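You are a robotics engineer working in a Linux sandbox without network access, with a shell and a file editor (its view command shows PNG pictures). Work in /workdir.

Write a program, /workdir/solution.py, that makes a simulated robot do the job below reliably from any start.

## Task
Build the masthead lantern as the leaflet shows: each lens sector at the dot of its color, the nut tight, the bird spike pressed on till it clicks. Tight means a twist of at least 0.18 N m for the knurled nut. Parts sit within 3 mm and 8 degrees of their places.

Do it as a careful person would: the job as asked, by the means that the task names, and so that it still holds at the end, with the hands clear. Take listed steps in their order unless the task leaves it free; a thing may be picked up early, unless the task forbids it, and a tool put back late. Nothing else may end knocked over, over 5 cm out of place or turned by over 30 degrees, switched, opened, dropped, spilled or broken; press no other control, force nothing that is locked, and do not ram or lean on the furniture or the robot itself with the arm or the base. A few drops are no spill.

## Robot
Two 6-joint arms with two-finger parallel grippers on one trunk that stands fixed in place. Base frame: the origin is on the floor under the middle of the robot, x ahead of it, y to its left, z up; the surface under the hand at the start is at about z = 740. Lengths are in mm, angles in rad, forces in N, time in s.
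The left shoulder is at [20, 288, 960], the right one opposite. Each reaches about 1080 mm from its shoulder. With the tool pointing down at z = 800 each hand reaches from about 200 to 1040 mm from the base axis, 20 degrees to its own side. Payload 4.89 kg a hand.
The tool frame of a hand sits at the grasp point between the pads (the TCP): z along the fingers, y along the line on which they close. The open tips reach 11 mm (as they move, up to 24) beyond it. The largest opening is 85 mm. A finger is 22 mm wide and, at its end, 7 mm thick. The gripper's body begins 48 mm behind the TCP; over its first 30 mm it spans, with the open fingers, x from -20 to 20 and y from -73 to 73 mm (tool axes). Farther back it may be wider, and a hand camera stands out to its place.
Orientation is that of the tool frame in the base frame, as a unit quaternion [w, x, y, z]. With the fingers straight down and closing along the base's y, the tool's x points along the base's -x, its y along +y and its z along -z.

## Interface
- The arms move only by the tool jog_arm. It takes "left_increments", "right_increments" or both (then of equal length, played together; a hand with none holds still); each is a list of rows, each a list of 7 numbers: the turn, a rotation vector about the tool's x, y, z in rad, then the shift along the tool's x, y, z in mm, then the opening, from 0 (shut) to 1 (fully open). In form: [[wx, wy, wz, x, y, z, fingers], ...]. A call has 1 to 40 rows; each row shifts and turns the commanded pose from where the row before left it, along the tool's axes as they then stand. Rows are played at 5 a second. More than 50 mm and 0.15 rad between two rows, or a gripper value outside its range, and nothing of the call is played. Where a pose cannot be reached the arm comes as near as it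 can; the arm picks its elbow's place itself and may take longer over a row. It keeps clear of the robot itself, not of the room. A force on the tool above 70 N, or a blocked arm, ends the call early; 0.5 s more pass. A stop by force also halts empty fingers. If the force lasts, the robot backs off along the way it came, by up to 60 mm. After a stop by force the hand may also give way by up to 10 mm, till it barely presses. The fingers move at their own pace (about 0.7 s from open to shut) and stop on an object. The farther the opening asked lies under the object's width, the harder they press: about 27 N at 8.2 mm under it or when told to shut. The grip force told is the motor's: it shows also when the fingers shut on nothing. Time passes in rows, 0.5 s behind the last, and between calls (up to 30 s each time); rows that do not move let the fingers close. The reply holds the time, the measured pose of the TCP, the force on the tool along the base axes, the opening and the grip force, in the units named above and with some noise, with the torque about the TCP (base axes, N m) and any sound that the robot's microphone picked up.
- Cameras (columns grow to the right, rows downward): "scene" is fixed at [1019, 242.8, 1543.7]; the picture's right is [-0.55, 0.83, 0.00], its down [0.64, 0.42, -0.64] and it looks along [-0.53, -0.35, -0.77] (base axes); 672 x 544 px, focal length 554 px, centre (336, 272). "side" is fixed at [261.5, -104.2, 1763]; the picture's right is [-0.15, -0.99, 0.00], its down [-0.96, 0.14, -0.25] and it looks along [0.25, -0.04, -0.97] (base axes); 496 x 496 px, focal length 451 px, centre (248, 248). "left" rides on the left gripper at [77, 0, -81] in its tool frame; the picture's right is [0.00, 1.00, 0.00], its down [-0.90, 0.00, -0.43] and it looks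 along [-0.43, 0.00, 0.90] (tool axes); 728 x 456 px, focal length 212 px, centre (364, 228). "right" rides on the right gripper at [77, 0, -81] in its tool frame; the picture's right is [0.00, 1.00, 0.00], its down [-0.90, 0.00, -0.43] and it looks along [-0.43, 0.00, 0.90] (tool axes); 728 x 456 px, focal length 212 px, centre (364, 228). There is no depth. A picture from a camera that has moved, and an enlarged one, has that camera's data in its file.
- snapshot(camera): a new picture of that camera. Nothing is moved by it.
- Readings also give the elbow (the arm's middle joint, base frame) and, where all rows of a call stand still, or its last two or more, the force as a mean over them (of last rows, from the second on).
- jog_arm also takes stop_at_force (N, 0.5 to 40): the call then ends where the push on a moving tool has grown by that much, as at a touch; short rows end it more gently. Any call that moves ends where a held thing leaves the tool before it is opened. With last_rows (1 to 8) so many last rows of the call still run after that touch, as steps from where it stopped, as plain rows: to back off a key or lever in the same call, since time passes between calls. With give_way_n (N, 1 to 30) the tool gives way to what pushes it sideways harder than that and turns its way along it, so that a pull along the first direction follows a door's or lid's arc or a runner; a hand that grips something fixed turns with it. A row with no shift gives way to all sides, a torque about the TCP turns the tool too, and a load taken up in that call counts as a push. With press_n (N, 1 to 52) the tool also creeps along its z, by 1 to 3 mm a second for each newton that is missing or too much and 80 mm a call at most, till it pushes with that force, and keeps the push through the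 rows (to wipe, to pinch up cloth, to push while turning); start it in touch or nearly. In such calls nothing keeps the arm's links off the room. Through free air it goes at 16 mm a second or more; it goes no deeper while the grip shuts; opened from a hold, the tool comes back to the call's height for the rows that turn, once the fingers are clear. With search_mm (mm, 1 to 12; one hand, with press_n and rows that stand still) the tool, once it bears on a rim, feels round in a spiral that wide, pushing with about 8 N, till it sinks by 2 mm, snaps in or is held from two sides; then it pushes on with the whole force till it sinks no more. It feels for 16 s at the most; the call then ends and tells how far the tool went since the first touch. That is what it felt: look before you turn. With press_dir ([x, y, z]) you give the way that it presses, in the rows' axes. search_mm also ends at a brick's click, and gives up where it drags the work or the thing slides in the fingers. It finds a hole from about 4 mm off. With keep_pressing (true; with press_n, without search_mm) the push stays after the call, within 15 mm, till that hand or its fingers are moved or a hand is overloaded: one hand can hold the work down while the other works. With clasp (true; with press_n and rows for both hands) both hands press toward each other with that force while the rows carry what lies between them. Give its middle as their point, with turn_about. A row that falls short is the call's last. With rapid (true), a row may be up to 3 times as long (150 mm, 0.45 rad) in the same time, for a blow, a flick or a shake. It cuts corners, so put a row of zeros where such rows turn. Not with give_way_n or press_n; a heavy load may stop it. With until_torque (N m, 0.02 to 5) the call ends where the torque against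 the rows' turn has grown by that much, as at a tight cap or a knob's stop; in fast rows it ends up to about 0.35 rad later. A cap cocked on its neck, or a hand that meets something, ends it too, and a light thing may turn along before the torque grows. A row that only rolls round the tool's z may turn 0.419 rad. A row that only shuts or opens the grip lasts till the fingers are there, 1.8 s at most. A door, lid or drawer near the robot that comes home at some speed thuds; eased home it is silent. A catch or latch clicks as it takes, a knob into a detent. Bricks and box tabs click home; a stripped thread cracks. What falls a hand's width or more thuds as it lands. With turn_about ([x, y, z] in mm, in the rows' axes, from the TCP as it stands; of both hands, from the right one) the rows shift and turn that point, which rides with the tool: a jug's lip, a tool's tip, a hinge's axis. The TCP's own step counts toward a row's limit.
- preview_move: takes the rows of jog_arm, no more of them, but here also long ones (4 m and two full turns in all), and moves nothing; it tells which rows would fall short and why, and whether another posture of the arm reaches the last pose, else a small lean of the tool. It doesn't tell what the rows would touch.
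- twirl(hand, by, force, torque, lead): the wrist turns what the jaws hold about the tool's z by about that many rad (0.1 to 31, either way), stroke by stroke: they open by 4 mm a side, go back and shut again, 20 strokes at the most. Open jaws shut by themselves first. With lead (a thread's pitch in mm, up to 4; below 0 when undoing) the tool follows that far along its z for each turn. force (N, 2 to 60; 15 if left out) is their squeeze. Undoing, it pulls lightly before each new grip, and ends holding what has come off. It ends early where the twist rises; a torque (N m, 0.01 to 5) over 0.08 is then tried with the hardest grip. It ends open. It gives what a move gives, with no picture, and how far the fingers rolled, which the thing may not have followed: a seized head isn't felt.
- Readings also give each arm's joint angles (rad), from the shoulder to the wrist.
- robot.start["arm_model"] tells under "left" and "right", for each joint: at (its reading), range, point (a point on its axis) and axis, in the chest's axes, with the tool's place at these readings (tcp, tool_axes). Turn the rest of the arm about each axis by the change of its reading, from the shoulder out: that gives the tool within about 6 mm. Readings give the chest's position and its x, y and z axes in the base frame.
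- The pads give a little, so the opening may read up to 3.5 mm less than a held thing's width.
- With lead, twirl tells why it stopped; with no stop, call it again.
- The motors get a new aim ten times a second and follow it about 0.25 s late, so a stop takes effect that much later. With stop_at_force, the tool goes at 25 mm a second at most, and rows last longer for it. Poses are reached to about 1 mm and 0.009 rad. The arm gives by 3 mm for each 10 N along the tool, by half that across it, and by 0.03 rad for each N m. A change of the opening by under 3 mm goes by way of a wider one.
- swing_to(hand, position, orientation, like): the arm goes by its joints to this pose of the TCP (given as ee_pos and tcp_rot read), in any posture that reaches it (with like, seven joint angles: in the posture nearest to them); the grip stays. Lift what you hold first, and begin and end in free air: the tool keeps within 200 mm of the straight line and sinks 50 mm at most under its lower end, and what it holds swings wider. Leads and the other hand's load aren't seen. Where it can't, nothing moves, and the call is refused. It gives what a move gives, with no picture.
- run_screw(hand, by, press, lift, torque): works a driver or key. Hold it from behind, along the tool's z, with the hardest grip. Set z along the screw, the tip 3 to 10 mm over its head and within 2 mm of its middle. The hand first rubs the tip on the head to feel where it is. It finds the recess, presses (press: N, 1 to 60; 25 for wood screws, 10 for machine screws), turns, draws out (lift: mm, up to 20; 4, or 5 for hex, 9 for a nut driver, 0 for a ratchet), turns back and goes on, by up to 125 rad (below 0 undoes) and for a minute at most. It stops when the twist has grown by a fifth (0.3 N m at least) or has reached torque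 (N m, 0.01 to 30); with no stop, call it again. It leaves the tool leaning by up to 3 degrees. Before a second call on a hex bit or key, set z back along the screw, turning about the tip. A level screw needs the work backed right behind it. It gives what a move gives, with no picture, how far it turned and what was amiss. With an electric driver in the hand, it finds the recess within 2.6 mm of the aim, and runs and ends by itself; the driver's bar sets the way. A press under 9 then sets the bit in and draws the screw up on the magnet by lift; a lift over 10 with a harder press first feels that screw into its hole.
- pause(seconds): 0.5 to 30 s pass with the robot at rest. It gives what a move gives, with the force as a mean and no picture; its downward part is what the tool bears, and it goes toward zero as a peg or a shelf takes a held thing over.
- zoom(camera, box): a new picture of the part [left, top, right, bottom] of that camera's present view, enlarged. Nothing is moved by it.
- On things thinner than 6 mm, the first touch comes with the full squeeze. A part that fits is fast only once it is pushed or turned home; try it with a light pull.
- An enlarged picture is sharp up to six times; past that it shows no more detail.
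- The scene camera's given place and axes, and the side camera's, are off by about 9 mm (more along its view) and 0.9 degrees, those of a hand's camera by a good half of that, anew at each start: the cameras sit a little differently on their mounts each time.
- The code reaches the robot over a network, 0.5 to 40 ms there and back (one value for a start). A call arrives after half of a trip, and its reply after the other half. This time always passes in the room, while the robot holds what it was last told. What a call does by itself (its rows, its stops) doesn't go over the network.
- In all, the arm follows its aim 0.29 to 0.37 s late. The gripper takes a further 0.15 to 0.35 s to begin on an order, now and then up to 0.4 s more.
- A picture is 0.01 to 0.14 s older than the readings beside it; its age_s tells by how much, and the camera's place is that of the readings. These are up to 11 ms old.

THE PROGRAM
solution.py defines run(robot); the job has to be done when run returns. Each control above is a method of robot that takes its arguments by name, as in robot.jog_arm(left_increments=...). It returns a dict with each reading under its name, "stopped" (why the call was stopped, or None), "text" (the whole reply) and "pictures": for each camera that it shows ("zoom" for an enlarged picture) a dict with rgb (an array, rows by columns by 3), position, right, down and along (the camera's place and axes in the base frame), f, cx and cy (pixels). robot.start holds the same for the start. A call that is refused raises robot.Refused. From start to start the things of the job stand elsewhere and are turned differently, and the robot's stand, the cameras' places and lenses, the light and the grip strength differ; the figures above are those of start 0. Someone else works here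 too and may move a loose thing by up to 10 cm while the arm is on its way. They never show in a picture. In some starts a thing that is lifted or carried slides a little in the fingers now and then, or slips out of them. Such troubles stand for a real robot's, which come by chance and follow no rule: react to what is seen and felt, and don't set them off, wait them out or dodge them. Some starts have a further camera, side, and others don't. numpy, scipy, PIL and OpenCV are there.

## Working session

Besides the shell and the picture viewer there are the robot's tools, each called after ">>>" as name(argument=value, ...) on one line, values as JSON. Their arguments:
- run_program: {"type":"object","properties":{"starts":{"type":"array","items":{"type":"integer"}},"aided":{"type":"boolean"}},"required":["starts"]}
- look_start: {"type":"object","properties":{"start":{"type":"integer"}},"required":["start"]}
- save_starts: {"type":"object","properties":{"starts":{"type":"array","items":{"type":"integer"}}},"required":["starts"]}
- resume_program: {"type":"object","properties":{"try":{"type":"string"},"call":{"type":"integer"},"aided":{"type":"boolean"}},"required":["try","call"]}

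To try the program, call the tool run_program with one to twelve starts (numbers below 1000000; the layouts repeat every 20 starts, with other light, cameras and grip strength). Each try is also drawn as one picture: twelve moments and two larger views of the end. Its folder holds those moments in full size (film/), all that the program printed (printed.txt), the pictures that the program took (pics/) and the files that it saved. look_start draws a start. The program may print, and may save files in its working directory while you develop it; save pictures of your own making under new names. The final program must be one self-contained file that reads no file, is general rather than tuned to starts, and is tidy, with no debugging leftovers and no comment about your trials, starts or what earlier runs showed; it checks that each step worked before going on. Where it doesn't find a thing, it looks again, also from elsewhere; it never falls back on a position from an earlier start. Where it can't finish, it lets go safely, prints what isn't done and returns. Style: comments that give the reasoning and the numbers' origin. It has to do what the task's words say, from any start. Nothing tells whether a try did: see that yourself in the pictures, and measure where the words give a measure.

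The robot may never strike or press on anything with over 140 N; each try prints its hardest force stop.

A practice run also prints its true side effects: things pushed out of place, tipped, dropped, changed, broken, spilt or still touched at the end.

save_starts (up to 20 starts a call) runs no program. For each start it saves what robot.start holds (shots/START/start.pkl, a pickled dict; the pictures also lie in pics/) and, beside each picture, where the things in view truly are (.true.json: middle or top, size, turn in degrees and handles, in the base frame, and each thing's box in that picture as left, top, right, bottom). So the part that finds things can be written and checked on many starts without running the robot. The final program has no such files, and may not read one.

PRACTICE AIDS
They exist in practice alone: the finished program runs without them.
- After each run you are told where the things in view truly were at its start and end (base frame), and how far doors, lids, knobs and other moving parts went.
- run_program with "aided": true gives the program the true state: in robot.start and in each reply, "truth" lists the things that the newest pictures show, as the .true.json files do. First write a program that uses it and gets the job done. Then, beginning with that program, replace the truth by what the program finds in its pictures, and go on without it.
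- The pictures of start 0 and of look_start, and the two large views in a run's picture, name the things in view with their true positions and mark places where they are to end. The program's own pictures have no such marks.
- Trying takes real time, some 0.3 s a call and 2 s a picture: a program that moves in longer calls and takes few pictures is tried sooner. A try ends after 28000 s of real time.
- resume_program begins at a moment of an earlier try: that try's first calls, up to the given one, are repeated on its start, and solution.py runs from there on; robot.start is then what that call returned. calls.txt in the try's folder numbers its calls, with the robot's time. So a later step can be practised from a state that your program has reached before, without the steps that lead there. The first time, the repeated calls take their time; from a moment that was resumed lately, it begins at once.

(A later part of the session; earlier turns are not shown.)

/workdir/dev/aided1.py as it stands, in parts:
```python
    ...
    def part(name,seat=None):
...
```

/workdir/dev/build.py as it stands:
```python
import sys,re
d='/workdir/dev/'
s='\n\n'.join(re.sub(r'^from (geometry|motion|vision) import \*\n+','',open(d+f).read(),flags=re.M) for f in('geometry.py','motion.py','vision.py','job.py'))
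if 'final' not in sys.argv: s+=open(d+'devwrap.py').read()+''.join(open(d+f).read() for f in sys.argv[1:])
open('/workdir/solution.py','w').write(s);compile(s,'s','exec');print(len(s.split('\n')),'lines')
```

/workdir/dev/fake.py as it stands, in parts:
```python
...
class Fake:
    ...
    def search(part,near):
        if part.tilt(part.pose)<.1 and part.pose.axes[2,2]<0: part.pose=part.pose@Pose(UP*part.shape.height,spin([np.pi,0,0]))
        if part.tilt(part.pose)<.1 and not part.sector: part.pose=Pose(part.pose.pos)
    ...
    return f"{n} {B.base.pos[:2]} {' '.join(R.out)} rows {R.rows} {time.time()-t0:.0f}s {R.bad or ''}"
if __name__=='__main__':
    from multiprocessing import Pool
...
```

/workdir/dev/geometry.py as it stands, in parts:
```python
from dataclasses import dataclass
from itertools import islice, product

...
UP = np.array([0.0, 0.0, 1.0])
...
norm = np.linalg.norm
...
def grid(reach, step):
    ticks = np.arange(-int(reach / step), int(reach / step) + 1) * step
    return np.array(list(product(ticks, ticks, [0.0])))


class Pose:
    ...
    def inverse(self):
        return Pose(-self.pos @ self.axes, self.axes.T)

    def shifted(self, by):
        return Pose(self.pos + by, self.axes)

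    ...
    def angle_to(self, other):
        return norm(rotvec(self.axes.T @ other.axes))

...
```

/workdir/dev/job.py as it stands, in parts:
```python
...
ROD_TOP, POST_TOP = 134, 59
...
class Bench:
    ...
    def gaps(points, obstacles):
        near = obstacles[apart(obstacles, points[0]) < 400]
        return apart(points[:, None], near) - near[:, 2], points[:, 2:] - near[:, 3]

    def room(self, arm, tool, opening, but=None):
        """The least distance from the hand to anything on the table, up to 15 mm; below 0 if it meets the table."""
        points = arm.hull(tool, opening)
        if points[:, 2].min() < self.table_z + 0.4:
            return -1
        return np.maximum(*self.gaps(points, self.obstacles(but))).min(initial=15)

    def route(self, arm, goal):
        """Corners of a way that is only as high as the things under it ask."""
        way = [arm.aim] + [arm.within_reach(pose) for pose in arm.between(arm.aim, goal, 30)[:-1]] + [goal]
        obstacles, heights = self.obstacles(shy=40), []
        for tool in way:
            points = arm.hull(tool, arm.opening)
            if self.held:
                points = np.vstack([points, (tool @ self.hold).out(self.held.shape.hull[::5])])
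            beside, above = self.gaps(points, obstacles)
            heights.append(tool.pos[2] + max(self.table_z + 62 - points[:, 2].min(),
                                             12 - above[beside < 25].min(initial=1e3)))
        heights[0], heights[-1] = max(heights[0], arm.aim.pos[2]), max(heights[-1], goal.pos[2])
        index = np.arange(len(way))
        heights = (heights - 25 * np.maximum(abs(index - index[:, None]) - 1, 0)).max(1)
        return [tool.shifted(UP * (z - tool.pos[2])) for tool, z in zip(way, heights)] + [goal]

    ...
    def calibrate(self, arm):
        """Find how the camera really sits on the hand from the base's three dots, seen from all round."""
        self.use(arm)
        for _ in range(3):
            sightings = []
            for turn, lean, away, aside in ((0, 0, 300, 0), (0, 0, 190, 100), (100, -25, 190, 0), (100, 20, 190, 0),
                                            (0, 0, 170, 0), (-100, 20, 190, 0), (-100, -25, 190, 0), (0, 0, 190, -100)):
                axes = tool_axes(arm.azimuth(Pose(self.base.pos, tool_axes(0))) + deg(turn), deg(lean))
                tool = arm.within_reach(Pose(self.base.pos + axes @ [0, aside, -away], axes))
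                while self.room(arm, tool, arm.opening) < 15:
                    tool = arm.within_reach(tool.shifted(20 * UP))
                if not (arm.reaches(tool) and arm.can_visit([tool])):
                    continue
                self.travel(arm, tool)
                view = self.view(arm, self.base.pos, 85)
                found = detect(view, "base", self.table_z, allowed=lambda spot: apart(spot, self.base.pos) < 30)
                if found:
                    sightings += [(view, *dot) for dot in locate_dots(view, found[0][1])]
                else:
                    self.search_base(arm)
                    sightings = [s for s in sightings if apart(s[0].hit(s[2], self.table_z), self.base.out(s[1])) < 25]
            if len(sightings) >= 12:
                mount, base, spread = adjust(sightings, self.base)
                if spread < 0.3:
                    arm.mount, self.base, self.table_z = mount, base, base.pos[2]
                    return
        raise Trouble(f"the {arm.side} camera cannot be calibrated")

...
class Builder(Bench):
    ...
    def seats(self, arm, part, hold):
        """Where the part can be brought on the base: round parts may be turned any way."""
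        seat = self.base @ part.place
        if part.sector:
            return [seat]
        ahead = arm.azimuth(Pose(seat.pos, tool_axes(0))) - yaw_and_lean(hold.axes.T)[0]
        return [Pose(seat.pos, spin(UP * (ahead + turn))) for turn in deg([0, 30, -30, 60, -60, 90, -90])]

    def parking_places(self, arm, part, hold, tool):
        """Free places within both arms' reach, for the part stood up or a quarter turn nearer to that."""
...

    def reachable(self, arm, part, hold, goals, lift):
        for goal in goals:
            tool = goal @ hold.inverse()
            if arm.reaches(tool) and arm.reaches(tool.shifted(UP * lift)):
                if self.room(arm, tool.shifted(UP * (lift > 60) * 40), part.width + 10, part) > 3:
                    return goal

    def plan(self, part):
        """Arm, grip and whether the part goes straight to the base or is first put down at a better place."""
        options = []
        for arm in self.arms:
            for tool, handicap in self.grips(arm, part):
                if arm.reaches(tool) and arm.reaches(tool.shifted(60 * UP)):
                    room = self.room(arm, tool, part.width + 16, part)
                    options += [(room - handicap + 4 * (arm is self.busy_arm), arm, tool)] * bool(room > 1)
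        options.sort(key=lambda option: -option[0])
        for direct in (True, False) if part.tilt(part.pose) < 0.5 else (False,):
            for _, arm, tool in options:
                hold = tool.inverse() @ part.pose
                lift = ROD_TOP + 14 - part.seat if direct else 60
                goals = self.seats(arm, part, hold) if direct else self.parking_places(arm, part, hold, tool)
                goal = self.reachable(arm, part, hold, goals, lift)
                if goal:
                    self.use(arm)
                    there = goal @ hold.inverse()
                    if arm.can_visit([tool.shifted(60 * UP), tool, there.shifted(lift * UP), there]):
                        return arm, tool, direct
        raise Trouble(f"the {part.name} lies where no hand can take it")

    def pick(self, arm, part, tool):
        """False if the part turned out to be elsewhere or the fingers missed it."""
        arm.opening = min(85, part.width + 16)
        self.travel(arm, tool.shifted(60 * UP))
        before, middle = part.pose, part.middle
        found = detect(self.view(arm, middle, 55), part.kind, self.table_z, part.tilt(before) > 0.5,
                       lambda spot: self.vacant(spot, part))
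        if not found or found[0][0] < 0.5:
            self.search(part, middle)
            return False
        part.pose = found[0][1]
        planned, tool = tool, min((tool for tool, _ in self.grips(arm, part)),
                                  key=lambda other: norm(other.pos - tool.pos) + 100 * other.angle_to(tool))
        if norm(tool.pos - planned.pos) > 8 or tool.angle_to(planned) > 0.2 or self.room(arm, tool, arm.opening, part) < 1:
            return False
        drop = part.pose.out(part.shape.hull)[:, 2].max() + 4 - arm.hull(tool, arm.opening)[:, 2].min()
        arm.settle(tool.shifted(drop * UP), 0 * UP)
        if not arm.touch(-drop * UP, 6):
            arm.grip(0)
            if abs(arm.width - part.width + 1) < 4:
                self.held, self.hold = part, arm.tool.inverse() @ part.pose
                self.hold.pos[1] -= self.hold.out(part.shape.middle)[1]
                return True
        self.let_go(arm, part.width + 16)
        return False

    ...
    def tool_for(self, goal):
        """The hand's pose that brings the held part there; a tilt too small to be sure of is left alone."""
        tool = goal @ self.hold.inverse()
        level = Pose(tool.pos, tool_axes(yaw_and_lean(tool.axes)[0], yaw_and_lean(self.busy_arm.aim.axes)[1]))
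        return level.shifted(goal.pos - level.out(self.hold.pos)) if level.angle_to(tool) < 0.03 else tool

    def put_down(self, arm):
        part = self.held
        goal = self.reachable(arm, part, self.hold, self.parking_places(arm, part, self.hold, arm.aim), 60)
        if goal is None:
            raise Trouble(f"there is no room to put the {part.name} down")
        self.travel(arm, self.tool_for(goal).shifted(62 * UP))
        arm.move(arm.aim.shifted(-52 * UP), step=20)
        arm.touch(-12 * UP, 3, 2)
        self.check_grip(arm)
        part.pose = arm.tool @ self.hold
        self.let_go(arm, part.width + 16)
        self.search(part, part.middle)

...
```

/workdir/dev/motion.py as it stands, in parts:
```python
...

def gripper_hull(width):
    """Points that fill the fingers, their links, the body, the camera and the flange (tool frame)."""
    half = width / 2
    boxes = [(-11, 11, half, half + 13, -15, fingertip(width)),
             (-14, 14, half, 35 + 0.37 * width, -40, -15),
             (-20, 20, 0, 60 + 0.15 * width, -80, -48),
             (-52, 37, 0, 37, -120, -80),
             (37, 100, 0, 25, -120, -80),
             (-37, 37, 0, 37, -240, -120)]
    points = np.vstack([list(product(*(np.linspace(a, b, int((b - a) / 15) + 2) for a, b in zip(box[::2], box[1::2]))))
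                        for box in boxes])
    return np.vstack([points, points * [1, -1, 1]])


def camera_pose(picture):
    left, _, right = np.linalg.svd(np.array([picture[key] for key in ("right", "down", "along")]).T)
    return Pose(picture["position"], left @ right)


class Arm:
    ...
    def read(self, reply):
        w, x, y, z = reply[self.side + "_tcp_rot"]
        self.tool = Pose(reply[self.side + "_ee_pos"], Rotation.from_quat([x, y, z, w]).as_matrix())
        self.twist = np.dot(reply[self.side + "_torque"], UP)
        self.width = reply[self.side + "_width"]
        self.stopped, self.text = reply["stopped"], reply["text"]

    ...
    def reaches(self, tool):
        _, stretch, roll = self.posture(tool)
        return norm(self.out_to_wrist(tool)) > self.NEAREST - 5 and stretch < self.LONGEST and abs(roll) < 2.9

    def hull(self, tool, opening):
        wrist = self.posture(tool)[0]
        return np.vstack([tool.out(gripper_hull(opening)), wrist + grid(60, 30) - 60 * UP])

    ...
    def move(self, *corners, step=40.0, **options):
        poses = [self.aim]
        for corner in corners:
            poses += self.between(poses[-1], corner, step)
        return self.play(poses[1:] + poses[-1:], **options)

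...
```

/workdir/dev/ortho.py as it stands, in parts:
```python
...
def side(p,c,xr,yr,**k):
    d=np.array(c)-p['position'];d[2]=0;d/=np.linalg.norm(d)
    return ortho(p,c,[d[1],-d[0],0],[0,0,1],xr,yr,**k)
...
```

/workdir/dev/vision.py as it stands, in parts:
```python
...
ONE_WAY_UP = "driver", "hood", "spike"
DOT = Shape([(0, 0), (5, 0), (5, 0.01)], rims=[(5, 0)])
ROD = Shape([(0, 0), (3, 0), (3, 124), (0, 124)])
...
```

```bash
cd /workdir/dev; sed -i 's/DOT = Shape(\[(0, 0), (5, 0), (5, 0.01)\], rims=\[(5, 0)\])/DOT = Shape([(0, 0), (1, 0), (1, 1), (0, 1)], rims=[(5, 0)])/' vision.py; OMP_NUM_THREADS=1 python fake.py 2>&1 | tail -30
```

```text
    B.install(part)
    ~~~~~~~~~^^^^^^
  File "/workdir/dev/job.py", line 466, in install
    arm, tool, direct = self.plan(part)
                        ~~~~~~~~~^^^^^^
  File "/workdir/dev/fake.py", line 50, in p2
    o=plan(part);R.out.append(o[0].side[0]+('' if o[2] else '*')+(f'({part.kind})' if B.room(o[0],o[1],part.width+16,part)<6 else ''));return o
  File "/workdir/dev/job.py", line 306, in plan
    room = self.room(arm, tool, part.width + 16, part)
  File "/workdir/dev/job.py", line 69, in room
    return np.maximum(*self.gaps(points, self.obstacles(but))).min(initial=15)
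                       ~~~~~~~~~^^^^^^^^^^^^^^^^^^^^^^^^^^^^^
  File "/workdir/dev/job.py", line 61, in gaps
    near = obstacles[apart(obstacles, points[0]) < 400]
                     ~~~~~^^^^^^^^^^^^^^^^^^^^^^
  File "/workdir/dev/geometry.py", line 45, in apart
    return norm((a - b)[..., :2], axis=-1)
                 ~~^~~
ValueError: operands could not be broadcast together with shapes (13,4) (3,) 
"""

The above exception was the direct cause of the following exception:

Traceback (most recent call last):
  File "/workdir/dev/fake.py", line 66, in <module>
    for l in p.imap(one,range(20)): print(l[:230])
             ~~~~~~^^^^^^^^^^^^^^^
ValueError: operands could not be broadcast together with shapes (13,4) (3,) 
```

```bash
cd /workdir/dev; sed -i 's/return norm((a - b)\[..., :2\], axis=-1)/return norm(a[..., :2] - b[..., :2], axis=-1)/' geometry.py; OMP_NUM_THREADS=1 python fake.py 2>&1 | tail -22 | cut -c1-200
```

```text
0 [ 440. -131.] r* r* r* r* r* r* r* r* r* r* r* r* the driver module could not be put in place rows 590 13s 
1 [554. 111.] r* r* r* r* r* r* r* r* r* r* r* r* the driver module could not be put in place rows 597 69s 
2 [ 455. -189.] r* r* r* r* r* r* r* r* r* r* r* r* the driver module could not be put in place rows 592 66s 
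3 [571. 155.] r* r* r* r* r* r* r* r* r* r* r* r* the driver module could not be put in place rows 603 35s 
4 [348.  14.] r* r* r* r* r* r* r* r* r* r* r* r* the driver module could not be put in place rows 632 40s 
5 [508. -64.] r* r* r* r* r* r* r* r* r* r* r* r* the driver module could not be put in place rows 563 45s 
6 [285. 187.] r* r* r* r* r* r* r* r* r* r* r* r* the driver module could not be put in place rows 551 22s 
7 [ 484. -179.] r* r* r* r* r* r* r* r* r* r* r* r* the driver module could not be put in place rows 541 69s 
8 [508.  44.] r* r* r* r* r* r* r* r* r* r* r* r* the driver module could not be put in place rows 580 83s 
9 [538. -13.] r* r* r* r* r* r* r* r* r* r* r* r* the driver module could not be put in place rows 582 39s 
10 [625. 303.] r* r* r* r* r* r* r* r* r* r* r* r* the driver module could not be put in place rows 578 21s 
11 [526. -40.] r* r* r* r* r* r* r* r* r* r* r* r* the driver module could not be put in place rows 608 43s 
12 [303. -25.] r* r* r* r* r* r* r* r* r* r* r* r* the driver module could not be put in place rows 531 29s 
13 [645. -71.] r* r* r* r* r* r* r* r* r* r* r* r* the driver module could not be put in place rows 612 43s 
14 [418. 109.] r* r* r* r* r* r* r* r* r* r* r* r* the driver module could not be put in place rows 567 37s 
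15 [581.  29.] r* r* r* r* r* r* r* r* r* r* r* r* the driver module could not be put in place rows 556 55s 
16 [495. 263.] l* l* l* l* l* l* l* l* l* l* l* l* the driver module could not be put in place rows 563 38s 
17 [544. 173.] r* r* r* r* r* r* r* r* r* r* r* r* the driver module could not be put in place rows 569 34s 
18 [515. 174.] r* r* r* r* r* r* r* r* r* r* r* r* the driver module could not be put in place rows 565 51s 
19 [669. -20.] r* r* r* r* r* r* r* r* r* r* r* r* the driver module could not be put in place rows 615 8s 
```

```bash
cd /workdir/dev; python - <<'E'
s=open('job.py').read()
s=s.replace("def room(self, arm, tool, opening, but=None):","def room(self, arm, tool, opening, obstacles):").replace("self.gaps(points, self.obstacles(but))","self.gaps(points, obstacles)")
s=s.replace("self.room(arm, tool, arm.opening) < 15","self.room(arm, tool, arm.opening, self.obstacles()) < 15")
s=s.replace('''    def reachable(self, arm, part, hold, goals, lift):
        for goal in goals:
            tool = goal @ hold.inverse()
            if arm.reaches(tool) and arm.reaches(tool.shifted(UP * lift)):
                if self.room(arm, tool.shifted(UP * (lift > 60) * 40), part.width + 10, part) > 3:
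                    return goal
''','''    def destination(self, arm, part, hold, tool, on_base):
        """The first place for the part, gripped like this, that the hand can get to; and how high to come in."""
        goals = self.seats(arm, part, hold) if on_base else self.parking_places(arm, part, hold, tool)
        lift, obstacles = (ROD_TOP + 14 - part.seat, self.leaflet) if on_base else (62, self.obstacles(but=part))
        for goal in goals:
            there = goal @ hold.inverse()
            if (arm.reaches(there) and arm.reaches(there.shifted(UP * lift))
                    and self.room(arm, there, part.width + 16, obstacles) > 3):
                return goal, lift
        return None, lift
''')
s=s.replace('''                lift = ROD_TOP + 14 - part.seat if direct else 60
                goals = self.seats(arm, part, hold) if direct else self.parking_places(arm, part, hold, tool)
                goal = self.reachable(arm, part, hold, goals, lift)
''','''                goal, lift = self.destination(arm, part, hold, tool, direct)
''')
s=s.replace("        options = []\n","        options, obstacles = [], self.obstacles(but=part)\n").replace("room = self.room(arm, tool, part.width + 16, part)","room = self.room(arm, tool, part.width + 16, obstacles)")
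s=s.replace("        if norm(tool.pos - planned.pos) > 8 or tool.angle_to(planned) > 0.2 or self.room(arm, tool, arm.opening, part) < 1:","        if (norm(tool.pos - planned.pos) > 8 or tool.angle_to(planned) > 0.2\n                or self.room(arm, tool, arm.opening, self.obstacles(but=part)) < 1):")
s=s.replace("goal = self.reachable(arm, part, self.hold, self.parking_places(arm, part, self.hold, arm.aim), 60)","goal, lift = self.destination(arm, part, self.hold, arm.aim, on_base=False)").replace("self.tool_for(goal).shifted(62 * UP))\n        arm.move(arm.aim.shifted(-52 * UP), step=20)","self.tool_for(goal).shifted(lift * UP))\n        arm.move(arm.aim.shifted((10 - lift) * UP), step=20)")
s=s.replace('''            lift = ROD_TOP + 14 - part.seat
            seat = self.reachable(arm, part, self.hold, self.seats(arm, part, self.hold), lift)
''','''            seat, lift = self.destination(arm, part, self.hold, arm.aim, on_base=True)
''')
open('job.py','w').write(s)
s=open('motion.py').read()
s=s.replace("def gripper_hull(width):","@cache\ndef gripper_hull(width):").replace("wrist + grid(60, 30) - 60 * UP","wrist + WRIST_HULL").replace("def camera_pose(","WRIST_HULL = grid(50, 25) - 55 * UP\n\n\ndef camera_pose(")
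open('motion.py','w').write(s)
s=open('geometry.py').read()
s=s.replace("from itertools","from functools import cache\nfrom itertools")
open('geometry.py','w').write(s)
E
sed -i 's/B.room(o\[0\],o\[1\],part.width+16,part)/B.room(o[0],o[1],part.width+16,B.obstacles(part))/' fake.py; OMP_NUM_THREADS=1 python fake.py 2>&1 | tail -22 | cut -c1-200
```

```text
0 [ 440. -131.] r r r r r r r r r r r rows 985 2s 
1 [554. 111.] r r r r r r r r l l l rows 998 8s 
2 [ 455. -189.] r r r r r r r l l l r rows 1042 7s 
3 [571. 155.] r r r l(green) l l l l l l l rows 1036 8s 
4 [348.  14.] r r r r r r r r r r r rows 993 8s 
5 [508. -64.] r r r r r r r r r r r rows 1008 8s 
6 [285. 187.] r r r r r r r r r r r rows 995 4s 
7 [ 484. -179.] r r r r r r r r r r r rows 943 6s 
8 [508.  44.] r r r r(green) r r r r l l l rows 1051 8s 
9 [538. -13.] r r r r r r r r r r r rows 955 8s 
10 [625. 303.] l l l l r* l l l l l l l rows 1148 9s 
11 [526. -40.] r r r r r r r r r r r rows 986 8s 
12 [303. -25.] r r r r l l l l r(hood) r r rows 1156 8s 
13 [645. -71.] r r r r r r r r r r r rows 972 8s 
14 [418. 109.] r r r r l l l l l l l rows 1001 6s 
15 [581.  29.] r r r r r r r r r r r rows 966 8s 
16 [495. 263.] l r r r l l l l l l l rows 1089 7s 
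17 [544. 173.] r r r r r l l l l l l rows 1029 8s 
18 [515. 174.] r r r r r r r r r r r rows 1003 7s 
19 [669. -20.] r r r r r* r r r r r r r rows 1067 1s 
```

```bash
cd /workdir/dev; python build.py; cat > lg.py <<'E'
import pickle,sys,re,glob,numpy as np
def short(m): return re.sub(r"(left|right) joints allow[^|]*\|?|stopped in |the force on the tool |; the commanded pose.*|\((left|right) hand\)|changed by as much as was asked",'',m)
def load(run): return pickle.load(open(f'/workdir/runs/{run}/log.pkl','rb'))
def runs(first,last=None): return [p.split('/')[-2] for p in sorted(glob.glob('/workdir/runs/*/log.pkl'),key=lambda p:(p.split('/')[-2][:3],int(p.split('start')[-1].split('/')[0]))) if int(first)<=int(p.split('/')[-2][:3])<=int(last or first)]
if __name__=='__main__':
    # lg.py RUN t0 t1 [regex on line] [truth name]
    L=load(sys.argv[1]);t0,t1=float(sys.argv[2]),float(sys.argv[3]);pat=sys.argv[4] if len(sys.argv)>4 else '';name=sys.argv[5] if len(sys.argv)>5 else None;t=0
    for i,e in enumerate(L):
        t=e.get('t',t)
        if not t0<=t<=t1: continue
        a=e.get('args',{});side='left' if any('left' in str(x) for x in list(a)+list(a.values())) else 'right'
        tag=e['tag'].split(':');s=f"{t:.1f} {tag[0]}:{'/'.join(x[:7] for x in tag[1].split('/')[-2:] if x)} "+(e['pic']['file'] if 'pic' in e else '')
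        if side+'_ee_pos' in e: s+=f"{side[0]} {e[side+'_ee_pos']} F{e[side+'_force']} w{e[side+'_width']}"
        s+=' '+(short(e['msg'])[-700 if 'EXC' in e['msg'] else 0:][:700 if e['call']=='note' else 130] if e['call']!='zoom' else '')
        if name and 'truth' in e: s+=' '+' '.join(f"{x['centre']} y{x['yaw']} t{x['tilt']}" for x in e['truth'] if name in x['name'])
        s=re.sub(' +',' ',s.replace(', ',','))
        if re.search(pat,('N ' if e['call']=='note' else '')+s): print(s)
E
```

```text
1211 lines
```

>>> run_program(starts=[21,24], aided=true)

```text
start 21: the program ran to its end; ended at 168 s after 110 calls; force stops 0; side effects: none; picture: runs/020_start21/film.png
truly, at the start (base frame, mm): lantern base middle [554.0, 111.0, 807.0], turned -66.0 degrees; red lens sector middle [466.0, 214.0, 762.0], turned 172.0 degrees; green lens sector middle [394.0, -62.0, 762.0], turned 71.0 degrees; white lens sector middle [515.0, -84.0, 762.0], turned 61.0 degrees; driver module middle [422.0, 21.0, 751.0], turned 57.0 degrees; lamp core middle [525.0, -7.0, 751.0], turned -78.0 degrees; lamp core middle [363.0, -273.0, 751.0], turned -32.0 degrees; middle deck middle [454.0, 302.0, 749.0], turned 57.0 degrees; anchor light lens middle [552.0, -173.0, 756.0], turned 105.0 degrees; lantern hood middle [642.0, 333.0, 747.0], turned 97.0 degrees; knurled nut middle [680.0, -35.0, 746.0], turned -27.0 degrees; bird spike middle [679.0, 41.0, 766.0], turned -65.0 degrees; leaflet middle [849.0, 76.0, 873.0], turned -99.0 degrees
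truly, at the end (base frame, mm): lantern base middle [554.0, 111.0, 807.0], turned -66.0 degrees; red lens sector middle [466.0, 214.0, 762.0], turned 172.0 degrees; green lens sector middle [394.0, -62.0, 762.0], turned 71.0 degrees; white lens sector middle [515.0, -84.0, 762.0], turned 61.0 degrees; driver module middle [422.0, 21.0, 751.0], turned 57.0 degrees; lamp core middle [525.0, -7.0, 751.0], turned -78.0 degrees; lamp core middle [363.0, -273.0, 751.0], turned -32.0 degrees; middle deck middle [454.0, 302.0, 749.0], turned 57.0 degrees; anchor light lens middle [552.0, -173.0, 756.0], turned 105.0 degrees; lantern hood middle [642.0, 333.0, 747.0], turned 97.0 degrees; knurled nut middle [680.0, -35.0, 746.0], turned -27.0 degrees; bird spike middle [679.0, 41.0, 766.0], turned -65.0 degrees; leaflet middle [849.0, 76.0, 873.0], turned -99.0 degrees
EXC Trouble('the left camera cannot be calibrated')
t 168 cpu 22 pics 42

start 24: the program ran to its end; ended at 327 s after 193 calls; force stops 0; side effects: lantern red is still touched; picture: runs/020_start24/film.png
truly, at the start (base frame, mm): lantern base middle [348.0, 14.0, 807.0], turned -26.0 degrees; red lens sector middle [300.0, 270.0, 762.0], turned -122.0 degrees; green lens sector middle [447.0, 42.0, 762.0], turned 67.0 degrees; white lens sector middle [391.0, -312.0, 762.0], turned 39.0 degrees; driver module middle [332.0, 191.0, 751.0], turned 51.0 degrees; lamp core middle [508.0, 21.0, 751.0], turned -54.0 degrees; lamp core middle [289.0, -186.0, 751.0], turned 132.0 degrees; middle deck middle [434.0, 294.0, 749.0], turned 12.0 degrees; anchor light lens middle [384.0, -204.0, 756.0], turned -138.0 degrees; lantern hood middle [528.0, 122.0, 747.0], turned -40.0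 degrees; knurled nut middle [550.0, -120.0, 746.0], turned -15.0 degrees; bird spike middle [414.0, -89.0, 766.0], turned 4.0 degrees; leaflet middle [703.0, -71.0, 873.0], turned -87.0 degrees
truly, at the end (base frame, mm): lantern base middle [348.0, 16.0, 807.0], turned -25.0 degrees; red lens sector middle [360.0, -2.0, 910.0], turned -58.0 degrees; green lens sector middle [447.0, 42.0, 762.0], turned 67.0 degrees; white lens sector middle [391.0, -312.0, 762.0], turned 39.0 degrees; driver module middle [348.0, 17.0, 761.0], turned 38.0 degrees; lamp core middle [508.0, 21.0, 751.0], turned -54.0 degrees; lamp core middle [348.0, 16.0, 783.0], turned 158.0 degrees; middle deck middle [434.0, 294.0, 749.0], turned 12.0 degrees; anchor light lens middle [384.0, -204.0, 756.0], turned -138.0 degrees; lantern hood middle [528.0, 122.0, 747.0], turned -40.0 degrees; knurled nut middle [550.0, -120.0, 746.0], turned -15.0 degrees; bird spike middle [414.0, -89.0, 766.0], turned 4.0 degrees; leaflet middle [703.0, -71.0, 873.0], turned -87.0 degrees
EXC Trouble('the red sector does not go into its place')
t 327 cpu 56 pics 54
```

```bash
cd /workdir/dev; python lg.py 020_start21 0 999 '^N.*calib' | cut -c1-170 | head -22; ls ../runs | tail -3; python lg.py 021_start24 0 262 '^N' 2>/dev/null| cut -c1-300 | grep -v 'identif #detect' | tail -32; python lg.py 020_start24 0 262 '^N' 2>/dev/null| cut -c1-300 | grep -v 'identif #detect' | tail -32
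```

```text
52.6 :calibra #detect base 0.48 [548.8 112.9 740. ] y-156.9 zz1.00
58.8 :calibra/search_ #detect base 0.50 [542.5 113. 740. ] y-152.0 zz1.00; 0.38 [562. 104.4 740. ] y-179.6 zz1.00
63.2 :calibra #detect base 0.38 [557. 108.7 740. ] y-155.6 zz1.00
66.6 :calibra #detect base 0.49 [552.4 103.1 740. ] y-155.7 zz1.00
71.4 :calibra #detect base 0.53 [548. 113. 740.] y-157.0 zz1.00
81.7 :calibra/search_ #detect base 0.53 [549. 109.4 740. ] y-157.6 zz1.00
92.3 :calibra/search_ #detect base 0.53 [549.1 109.7 740. ] y-157.9 zz1.00
95.0 :calibra #detect base 0.43 [546. 118.6 740. ] y-153.0 zz1.00
97.8 :calibra #detect base 0.45 [548.6 112.9 740. ] y-156.2 zz1.00
103.1 :calibra/search_ #detect base 0.55 [549.7 110. 740. ] y-158.8 zz1.00
107.5 :calibra #detect base 0.33 [555.9 109.3 740. ] y-152.1 zz1.00
110.6 :calibra #detect base 0.40 [552.2 103.4 740. ] y-157.5 zz1.00
115.2 :calibra #detect base 0.57 [547.7 112.7 740. ] y-157.3 zz1.00
125.0 :calibra/search_ #detect base 0.52 [549.8 109.7 740. ] y-158.5 zz1.00
130.2 :calibra #detect base 0.39 [561. 110.9 740. ] y-164.1 zz1.00
134.9 :calibra #detect base 0.43 [548.6 113.5 740. ] y-158.4 zz1.00
137.7 :calibra #detect base 0.48 [548.8 113. 740. ] y-156.3 zz1.00
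143.2 :calibra/search_ #detect base 0.59 [549.5 109.6 740. ] y-158.6 zz1.00
147.4 :calibra #detect base 0.47 [555.4 108. 740. ] y-157.4 zz1.00
150.6 :calibra #detect base 0.47 [552.5 103.6 740. ] y-155.9 zz1.00
155.5 :calibra #detect base 0.57 [547.8 112.8 740. ] y-157.1 zz1.00
160.4 :calibra #detect base 0.35 [560.2 117.7 740. ] y-152.1 zz1.00
019_start9
020_start21
020_start24
103.2 :calibra #detect base 0.92 [345.6 10. 740.6] y-116.1 zz1.00
105.8 :calibra #detect base 0.44 [342.2 13.2 740.6] y-116.6 zz1.00
110.2 :calibra #detect base 0.90 [350.8 11.3 740.6] y-116.2 zz1.00
113.4 :calibra #detect base 0.58 [351.4 10.5 740.6] y-117.0 zz1.00
118.0 :calibra #detect base 0.68 [344.7 11.7 740.6] y-115.8 zz1.00; 0.31 [368.3 16.6 740.6] y-153.0 zz1.00
122.5 :calibra #detect base 0.59 [344.5 19.2 740.6] y-113.6 zz1.00
125.7 :calibra #detect base 0.94 [346.6 16.8 740.6] y-116.1 zz1.00
130.7 :calibra #detect base 0.60 [345.9 8.8 740.6] y-116.5 zz1.00; 0.30 [339.5 28. 740.6] y-86.1 zz1.00
130.7 :calibra #adjust 16 [-3.33 2.34 -1.53] [-0.33 0.62 0.16] [348.3 13.6 740. ] y-116.2 zz1.00 0.16
130.7 : #identify driver [332. 191. 751.]; core [ 290. -186. 751.]; red [300. 270. 762.]; green [447. 42. 762.]; white [ 391. -312. 762.]; deck [434. 294. 750.]; core [508. 21. 751.]; anchor [ 384. -204. 757.]; hood [528. 122. 747.]; nut [ 550. -119. 746.]; spike [414. -88. 766.]
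130.7 driver: #plan right [332. 191. 773.] [54. 0.] True
164.7 driver:pick #detect driver 0.94 [332.5 191. 740. ] y0.0 zz1.00
176.9 driver:hover_o #track_base True [348.4 13.8 740. ] y-116.3 zz1.00
176.9 driver:hover_o #measure_hold [-0. -0.46 34.23] [345.6 12.5 886.8] y-12.5 zz1.00
186.8 driver: #thread_on_rod True 56.5
191.9 driver:check_s/inspect #track_base True [348.3 13.4 740. ] y-116.3 zz1.00
191.9 driver:check_s driver module 0.81 [-0.08 -0.08 -0.08]
191.9 core: #plan right [ 290. -186. 774.] [21. 0.] True
196.0 core:pick #detect core 0.76 [ 289.7 -185.9 740. ] y0.0 zz1.00
208.2 core:hover_o #track_base True [348.5 13.6 740. ] y-116.3 zz1.00
208.2 core:hover_o #measure_hold [-0.8 -0.54 33.44] [348. 12. 890.2] y20.4 zz1.00
212.9 core: #thread_on_rod False 106.4
216.2 core:hover_o #track_base True [348.4 13.7 740. ] y-116.2 zz1.00
216.2 core:hover_o #measure_hold [-0.77 -0.52 33.44] [350. 12.4 888.4] y20.4 zz1.00
227.2 core: #thread_on_rod False 59.2
231.3 core:hover_o #track_base True [348.8 14. 740. ] y-115.7 zz1.00
231.3 core:hover_o #measure_hold [-0.75 -0.5 33.41] [349.5 14.1 887.2] y20.4 zz1.00
242.4 core: #thread_on_rod True 58.0
247.5 core:check_s/inspect #track_base True [348.7 14.2 740. ] y-115.7 zz1.00
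247.5 core:check_s lower lamp core 0.61 [ 0.17 -0.02 0.39]
247.5 red: #plan right [300. 270. 801.] [59. 15.] True
251.5 red:pick #detect red 0.73 [311.4 287.7 740. ] y-122.1 zz1.00
```

```bash
cd /workdir/dev; python lg.py 020_start24 208.5 243 'thread' 'base' | cut -c1-200; python lg.py 020_start24 252 296 '' red| cut -c1-200
```

```text
209.7 core:thread_/settle r [347.2,13.2,910.8] F[0.3,0.4,0.2] w18.6 [348.0,14.0,807.0] y-26.0 t0
210.9 core:thread_/touch r [348.1,13.3,905.6] F[-0.5,-0.2,0.5] w18.6 row 3 : [348.0,14.0,807.0] y-26.0 t0
212.9 core:thread_/touch r [348.7,13.6,879.8] F[-1.6,-0.6,0.2] w18.6 row 8 : [349.0,14.0,807.0] y-26.0 t1
212.9 core: #thread_on_rod False 106.4
217.7 core:thread_/settle r [347.7,12.7,910.2] F[0.2,-0.1,-0.1] w18.6 [348.0,14.0,807.0] y-26.0 t0
219.2 core:thread_/settle r [346.3,13.5,911.5] F[0.2,-0.3,-0.6] w18.6 [348.0,14.0,807.0] y-26.0 t0
220.6 core:thread_/settle r [346.3,13.6,911.6] F[0.3,0.0,0.5] w18.6 [348.0,14.0,807.0] y-26.0 t0
222.0 core:thread_/settle r [346.6,13.9,911.4] F[0.4,-0.1,-0.2] w18.6 [348.0,14.0,807.0] y-26.0 t0
223.2 core:thread_/touch r [346.9,14.0,906.0] F[0.5,-0.2,-0.4] w18.6 row 3 : [348.0,14.0,807.0] y-26.0 t0
227.2 core:thread_/touch r [347.3,14.1,832.6] F[1.1,-2.7,0.8] w18.6 [348.0,14.0,807.0] y-26.0 t0
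227.2 core: #thread_on_rod False 59.2
232.8 core:thread_/settle r [349.0,12.6,910.1] F[0.9,-0.5,-0.2] w18.6 [348.0,14.0,807.0] y-26.0 t0
234.3 core:thread_/settle r [347.9,14.6,911.4] F[-0.1,-0.7,0.0] w18.6 [348.0,14.0,807.0] y-26.0 t0
235.7 core:thread_/settle r [348.6,13.6,910.8] F[0.0,-0.3,-0.4] w18.6 [348.0,14.0,807.0] y-26.0 t0
237.1 core:thread_/settle r [348.5,13.6,910.8] F[1.2,1.1,-0.4] w18.6 [348.0,14.0,807.0] y-26.0 t0
239.3 core:thread_/touch r [348.3,13.9,880.1] F[0.3,-1.3,0.4] w18.6 row 9 : [348.0,14.0,807.0] y-26.0 t0
242.4 core:thread_/touch r [347.7,14.0,831.4] F[2.6,-3.0,1.2] w18.6 [348.0,14.0,807.0] y-26.0 t0
242.4 core: #thread_on_rod True 58.0
253.2 red:pick/settle r [299.0,272.8,809.1] F[-1.3,0.0,-0.5] w57.3 [300.0,270.0,762.0] y-122.0 t0
254.6 red:pick/settle r [299.7,271.9,808.0] F[-0.4,-0.2,0.0] w57.3 [300.0,270.0,762.0] y-122.0 t0
256.0 red:pick/settle r [301.2,271.2,808.9] F[-0.3,0.2,-0.3] w57.3 [300.0,270.0,762.0] y-122.0 t0
257.4 red:pick/settle r [301.8,271.4,808.9] F[-0.1,-0.2,0.2] w57.3 [300.0,270.0,762.0] y-122.0 t0
258.6 red:pick/touch r [301.0,271.1,800.0] F[-0.3,1.1,0.1] w57.3 [300.0,270.0,762.0] y-122.0 t0
261.1 red:pick/grip r [301.1,271.0,800.3] F[0.6,-0.3,-0.2] w41.0 [301.0,270.0,762.0] y-122.0 t0
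264.8 red:hover_o/travel r [357.8,-1.7,946.4] F[-0.9,0.2,-0.5] w41.0 [358.0,-3.0,908.0] y-60.0 t0
264.8 red:hover_o/track_b i043.jpg [358.0,-3.0,908.0] y-60.0 t0
264.8 red:hover_o #track_base True [348.9 14.2 740. ] y-115.7 zz1.00
264.8 red:hover_o/measure i044.jpg [358.0,-3.0,908.0] y-60.0 t0
264.8 red:hover_o #measure_hold [-2.83 -0.54 63.12] [348.3 14.8 886.2] y-59.3 zz1.00
266.9 red:lower_i r [359.1,-7.4,867.9] F[-0.1,-0.7,0.2] w41.0 [360.0,-8.0,830.0] y-60.0 t0
269.6 red:lower_i/touch r [358.3,-6.9,828.9] F[-0.5,-0.4,0.2] w41.0 [359.0,-8.0,791.0] y-60.0 t0
269.6 red:lower_i/measure i045.jpg [359.0,-8.0,791.0] y-60.0 t0
269.6 red:lower_i #measure_hold [-2.46 -0.58 62.97] [349.5 9.6 768.7] y-59.5 zz1.00
270.8 red:lower_i/settle r [357.5,-1.5,826.6] F[0.2,-0.2,-1.0] w41.0 [358.0,-2.0,789.0] y-60.0 t0
272.3 red:lower_i/settle r [357.5,-1.7,826.7] F[-0.2,-0.3,-0.2] w41.0 [358.0,-3.0,789.0] y-60.0 t0
273.7 red:lower_i/settle r [358.5,-1.2,824.4] F[0.5,0.0,-0.3] w41.0 [359.0,-2.0,786.0] y-60.0 t0
275.1 red:lower_i/settle r [358.4,-1.3,825.8] F[-0.4,-0.7,0.1] w41.0 [359.0,-2.0,788.0] y-60.0 t0
276.8 red:lower_i/touch r [358.9,-2.6,821.1] F[0.7,-0.4,-0.1] w41.0 row 6 : [359.0,-4.0,783.0] y-60.0 t0
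276.8 red: #lower_into_groove False 20.9
280.2 red: r [357.8,-3.2,947.5] F[0.3,-0.4,-0.6] w41.0 [358.0,-4.0,909.0] y-60.0 t0
281.6 red:hover_o/travel r [358.1,-1.8,947.4] F[0.3,0.2,0.0] w41.0 [359.0,-3.0,909.0] y-60.0 t0
281.6 red:hover_o/track_b i046.jpg [359.0,-3.0,909.0] y-60.0 t0
281.6 red:hover_o #track_base True [348.8 14.5 740. ] y-115.6 zz1.00
281.6 red:hover_o/measure i047.jpg [359.0,-3.0,909.0] y-60.0 t0
281.6 red:hover_o #measure_hold [-2.66 -0.51 63.07] [349.1 14.9 887.2] y-59.3 zz1.00
283.8 red:lower_i r [360.3,-5.2,867.2] F[0.4,0.4,0.1] w41.0 [361.0,-6.0,829.0] y-60.0 t0
286.5 red:lower_i/touch r [360.2,-4.9,827.8] F[0.5,0.6,-0.5] w41.0 [361.0,-6.0,790.0] y-60.0 t0
286.5 red:lower_i/measure i048.jpg [361.0,-6.0,790.0] y-60.0 t0
286.5 red:lower_i #measure_hold [-2.28 -0.66 62.91] [351.5 11.5 767.6] y-58.7 zz1.00
287.7 red:lower_i/settle r [358.2,-1.3,824.3] F[-0.5,-0.1,-0.5] w41.0 [359.0,-2.0,786.0] y-60.0 t0
289.2 red:lower_i/settle r [357.5,-1.8,825.4] F[1.2,-0.9,0.2] w41.0 [358.0,-3.0,787.0] y-60.0 t0
290.6 red:lower_i/touch r [358.3,-2.2,821.3] F[0.0,0.2,0.8] w41.0 row 5 : [359.0,-3.0,783.0] y-60.0 t0
290.6 red: #lower_into_groove False 21.1
294.0 red: r [358.6,-2.9,948.4] F[-0.2,-0.6,-0.7] w41.0 [359.0,-4.0,910.0] y-60.0 t0
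295.5 red:hover_o/travel r [358.6,-2.8,948.3] F[0.0,0.6,-0.7] w41.0 [359.0,-4.0,910.0] y-60.0 t0
295.5 red:hover_o/track_b i049.jpg [359.0,-4.0,910.0] y-60.0 t0
295.5 red:hover_o #track_base True [348.9 14.5 740. ] y-115.6 zz1.00
295.5 red:hover_o/measure i050.jpg [359.0,-4.0,910.0] y-60.0 t0
295.5 red:hover_o #measure_hold [-2.52 -0.52 62.55] [349.8 13.7 888.5] y-59.5 zz1.00
```

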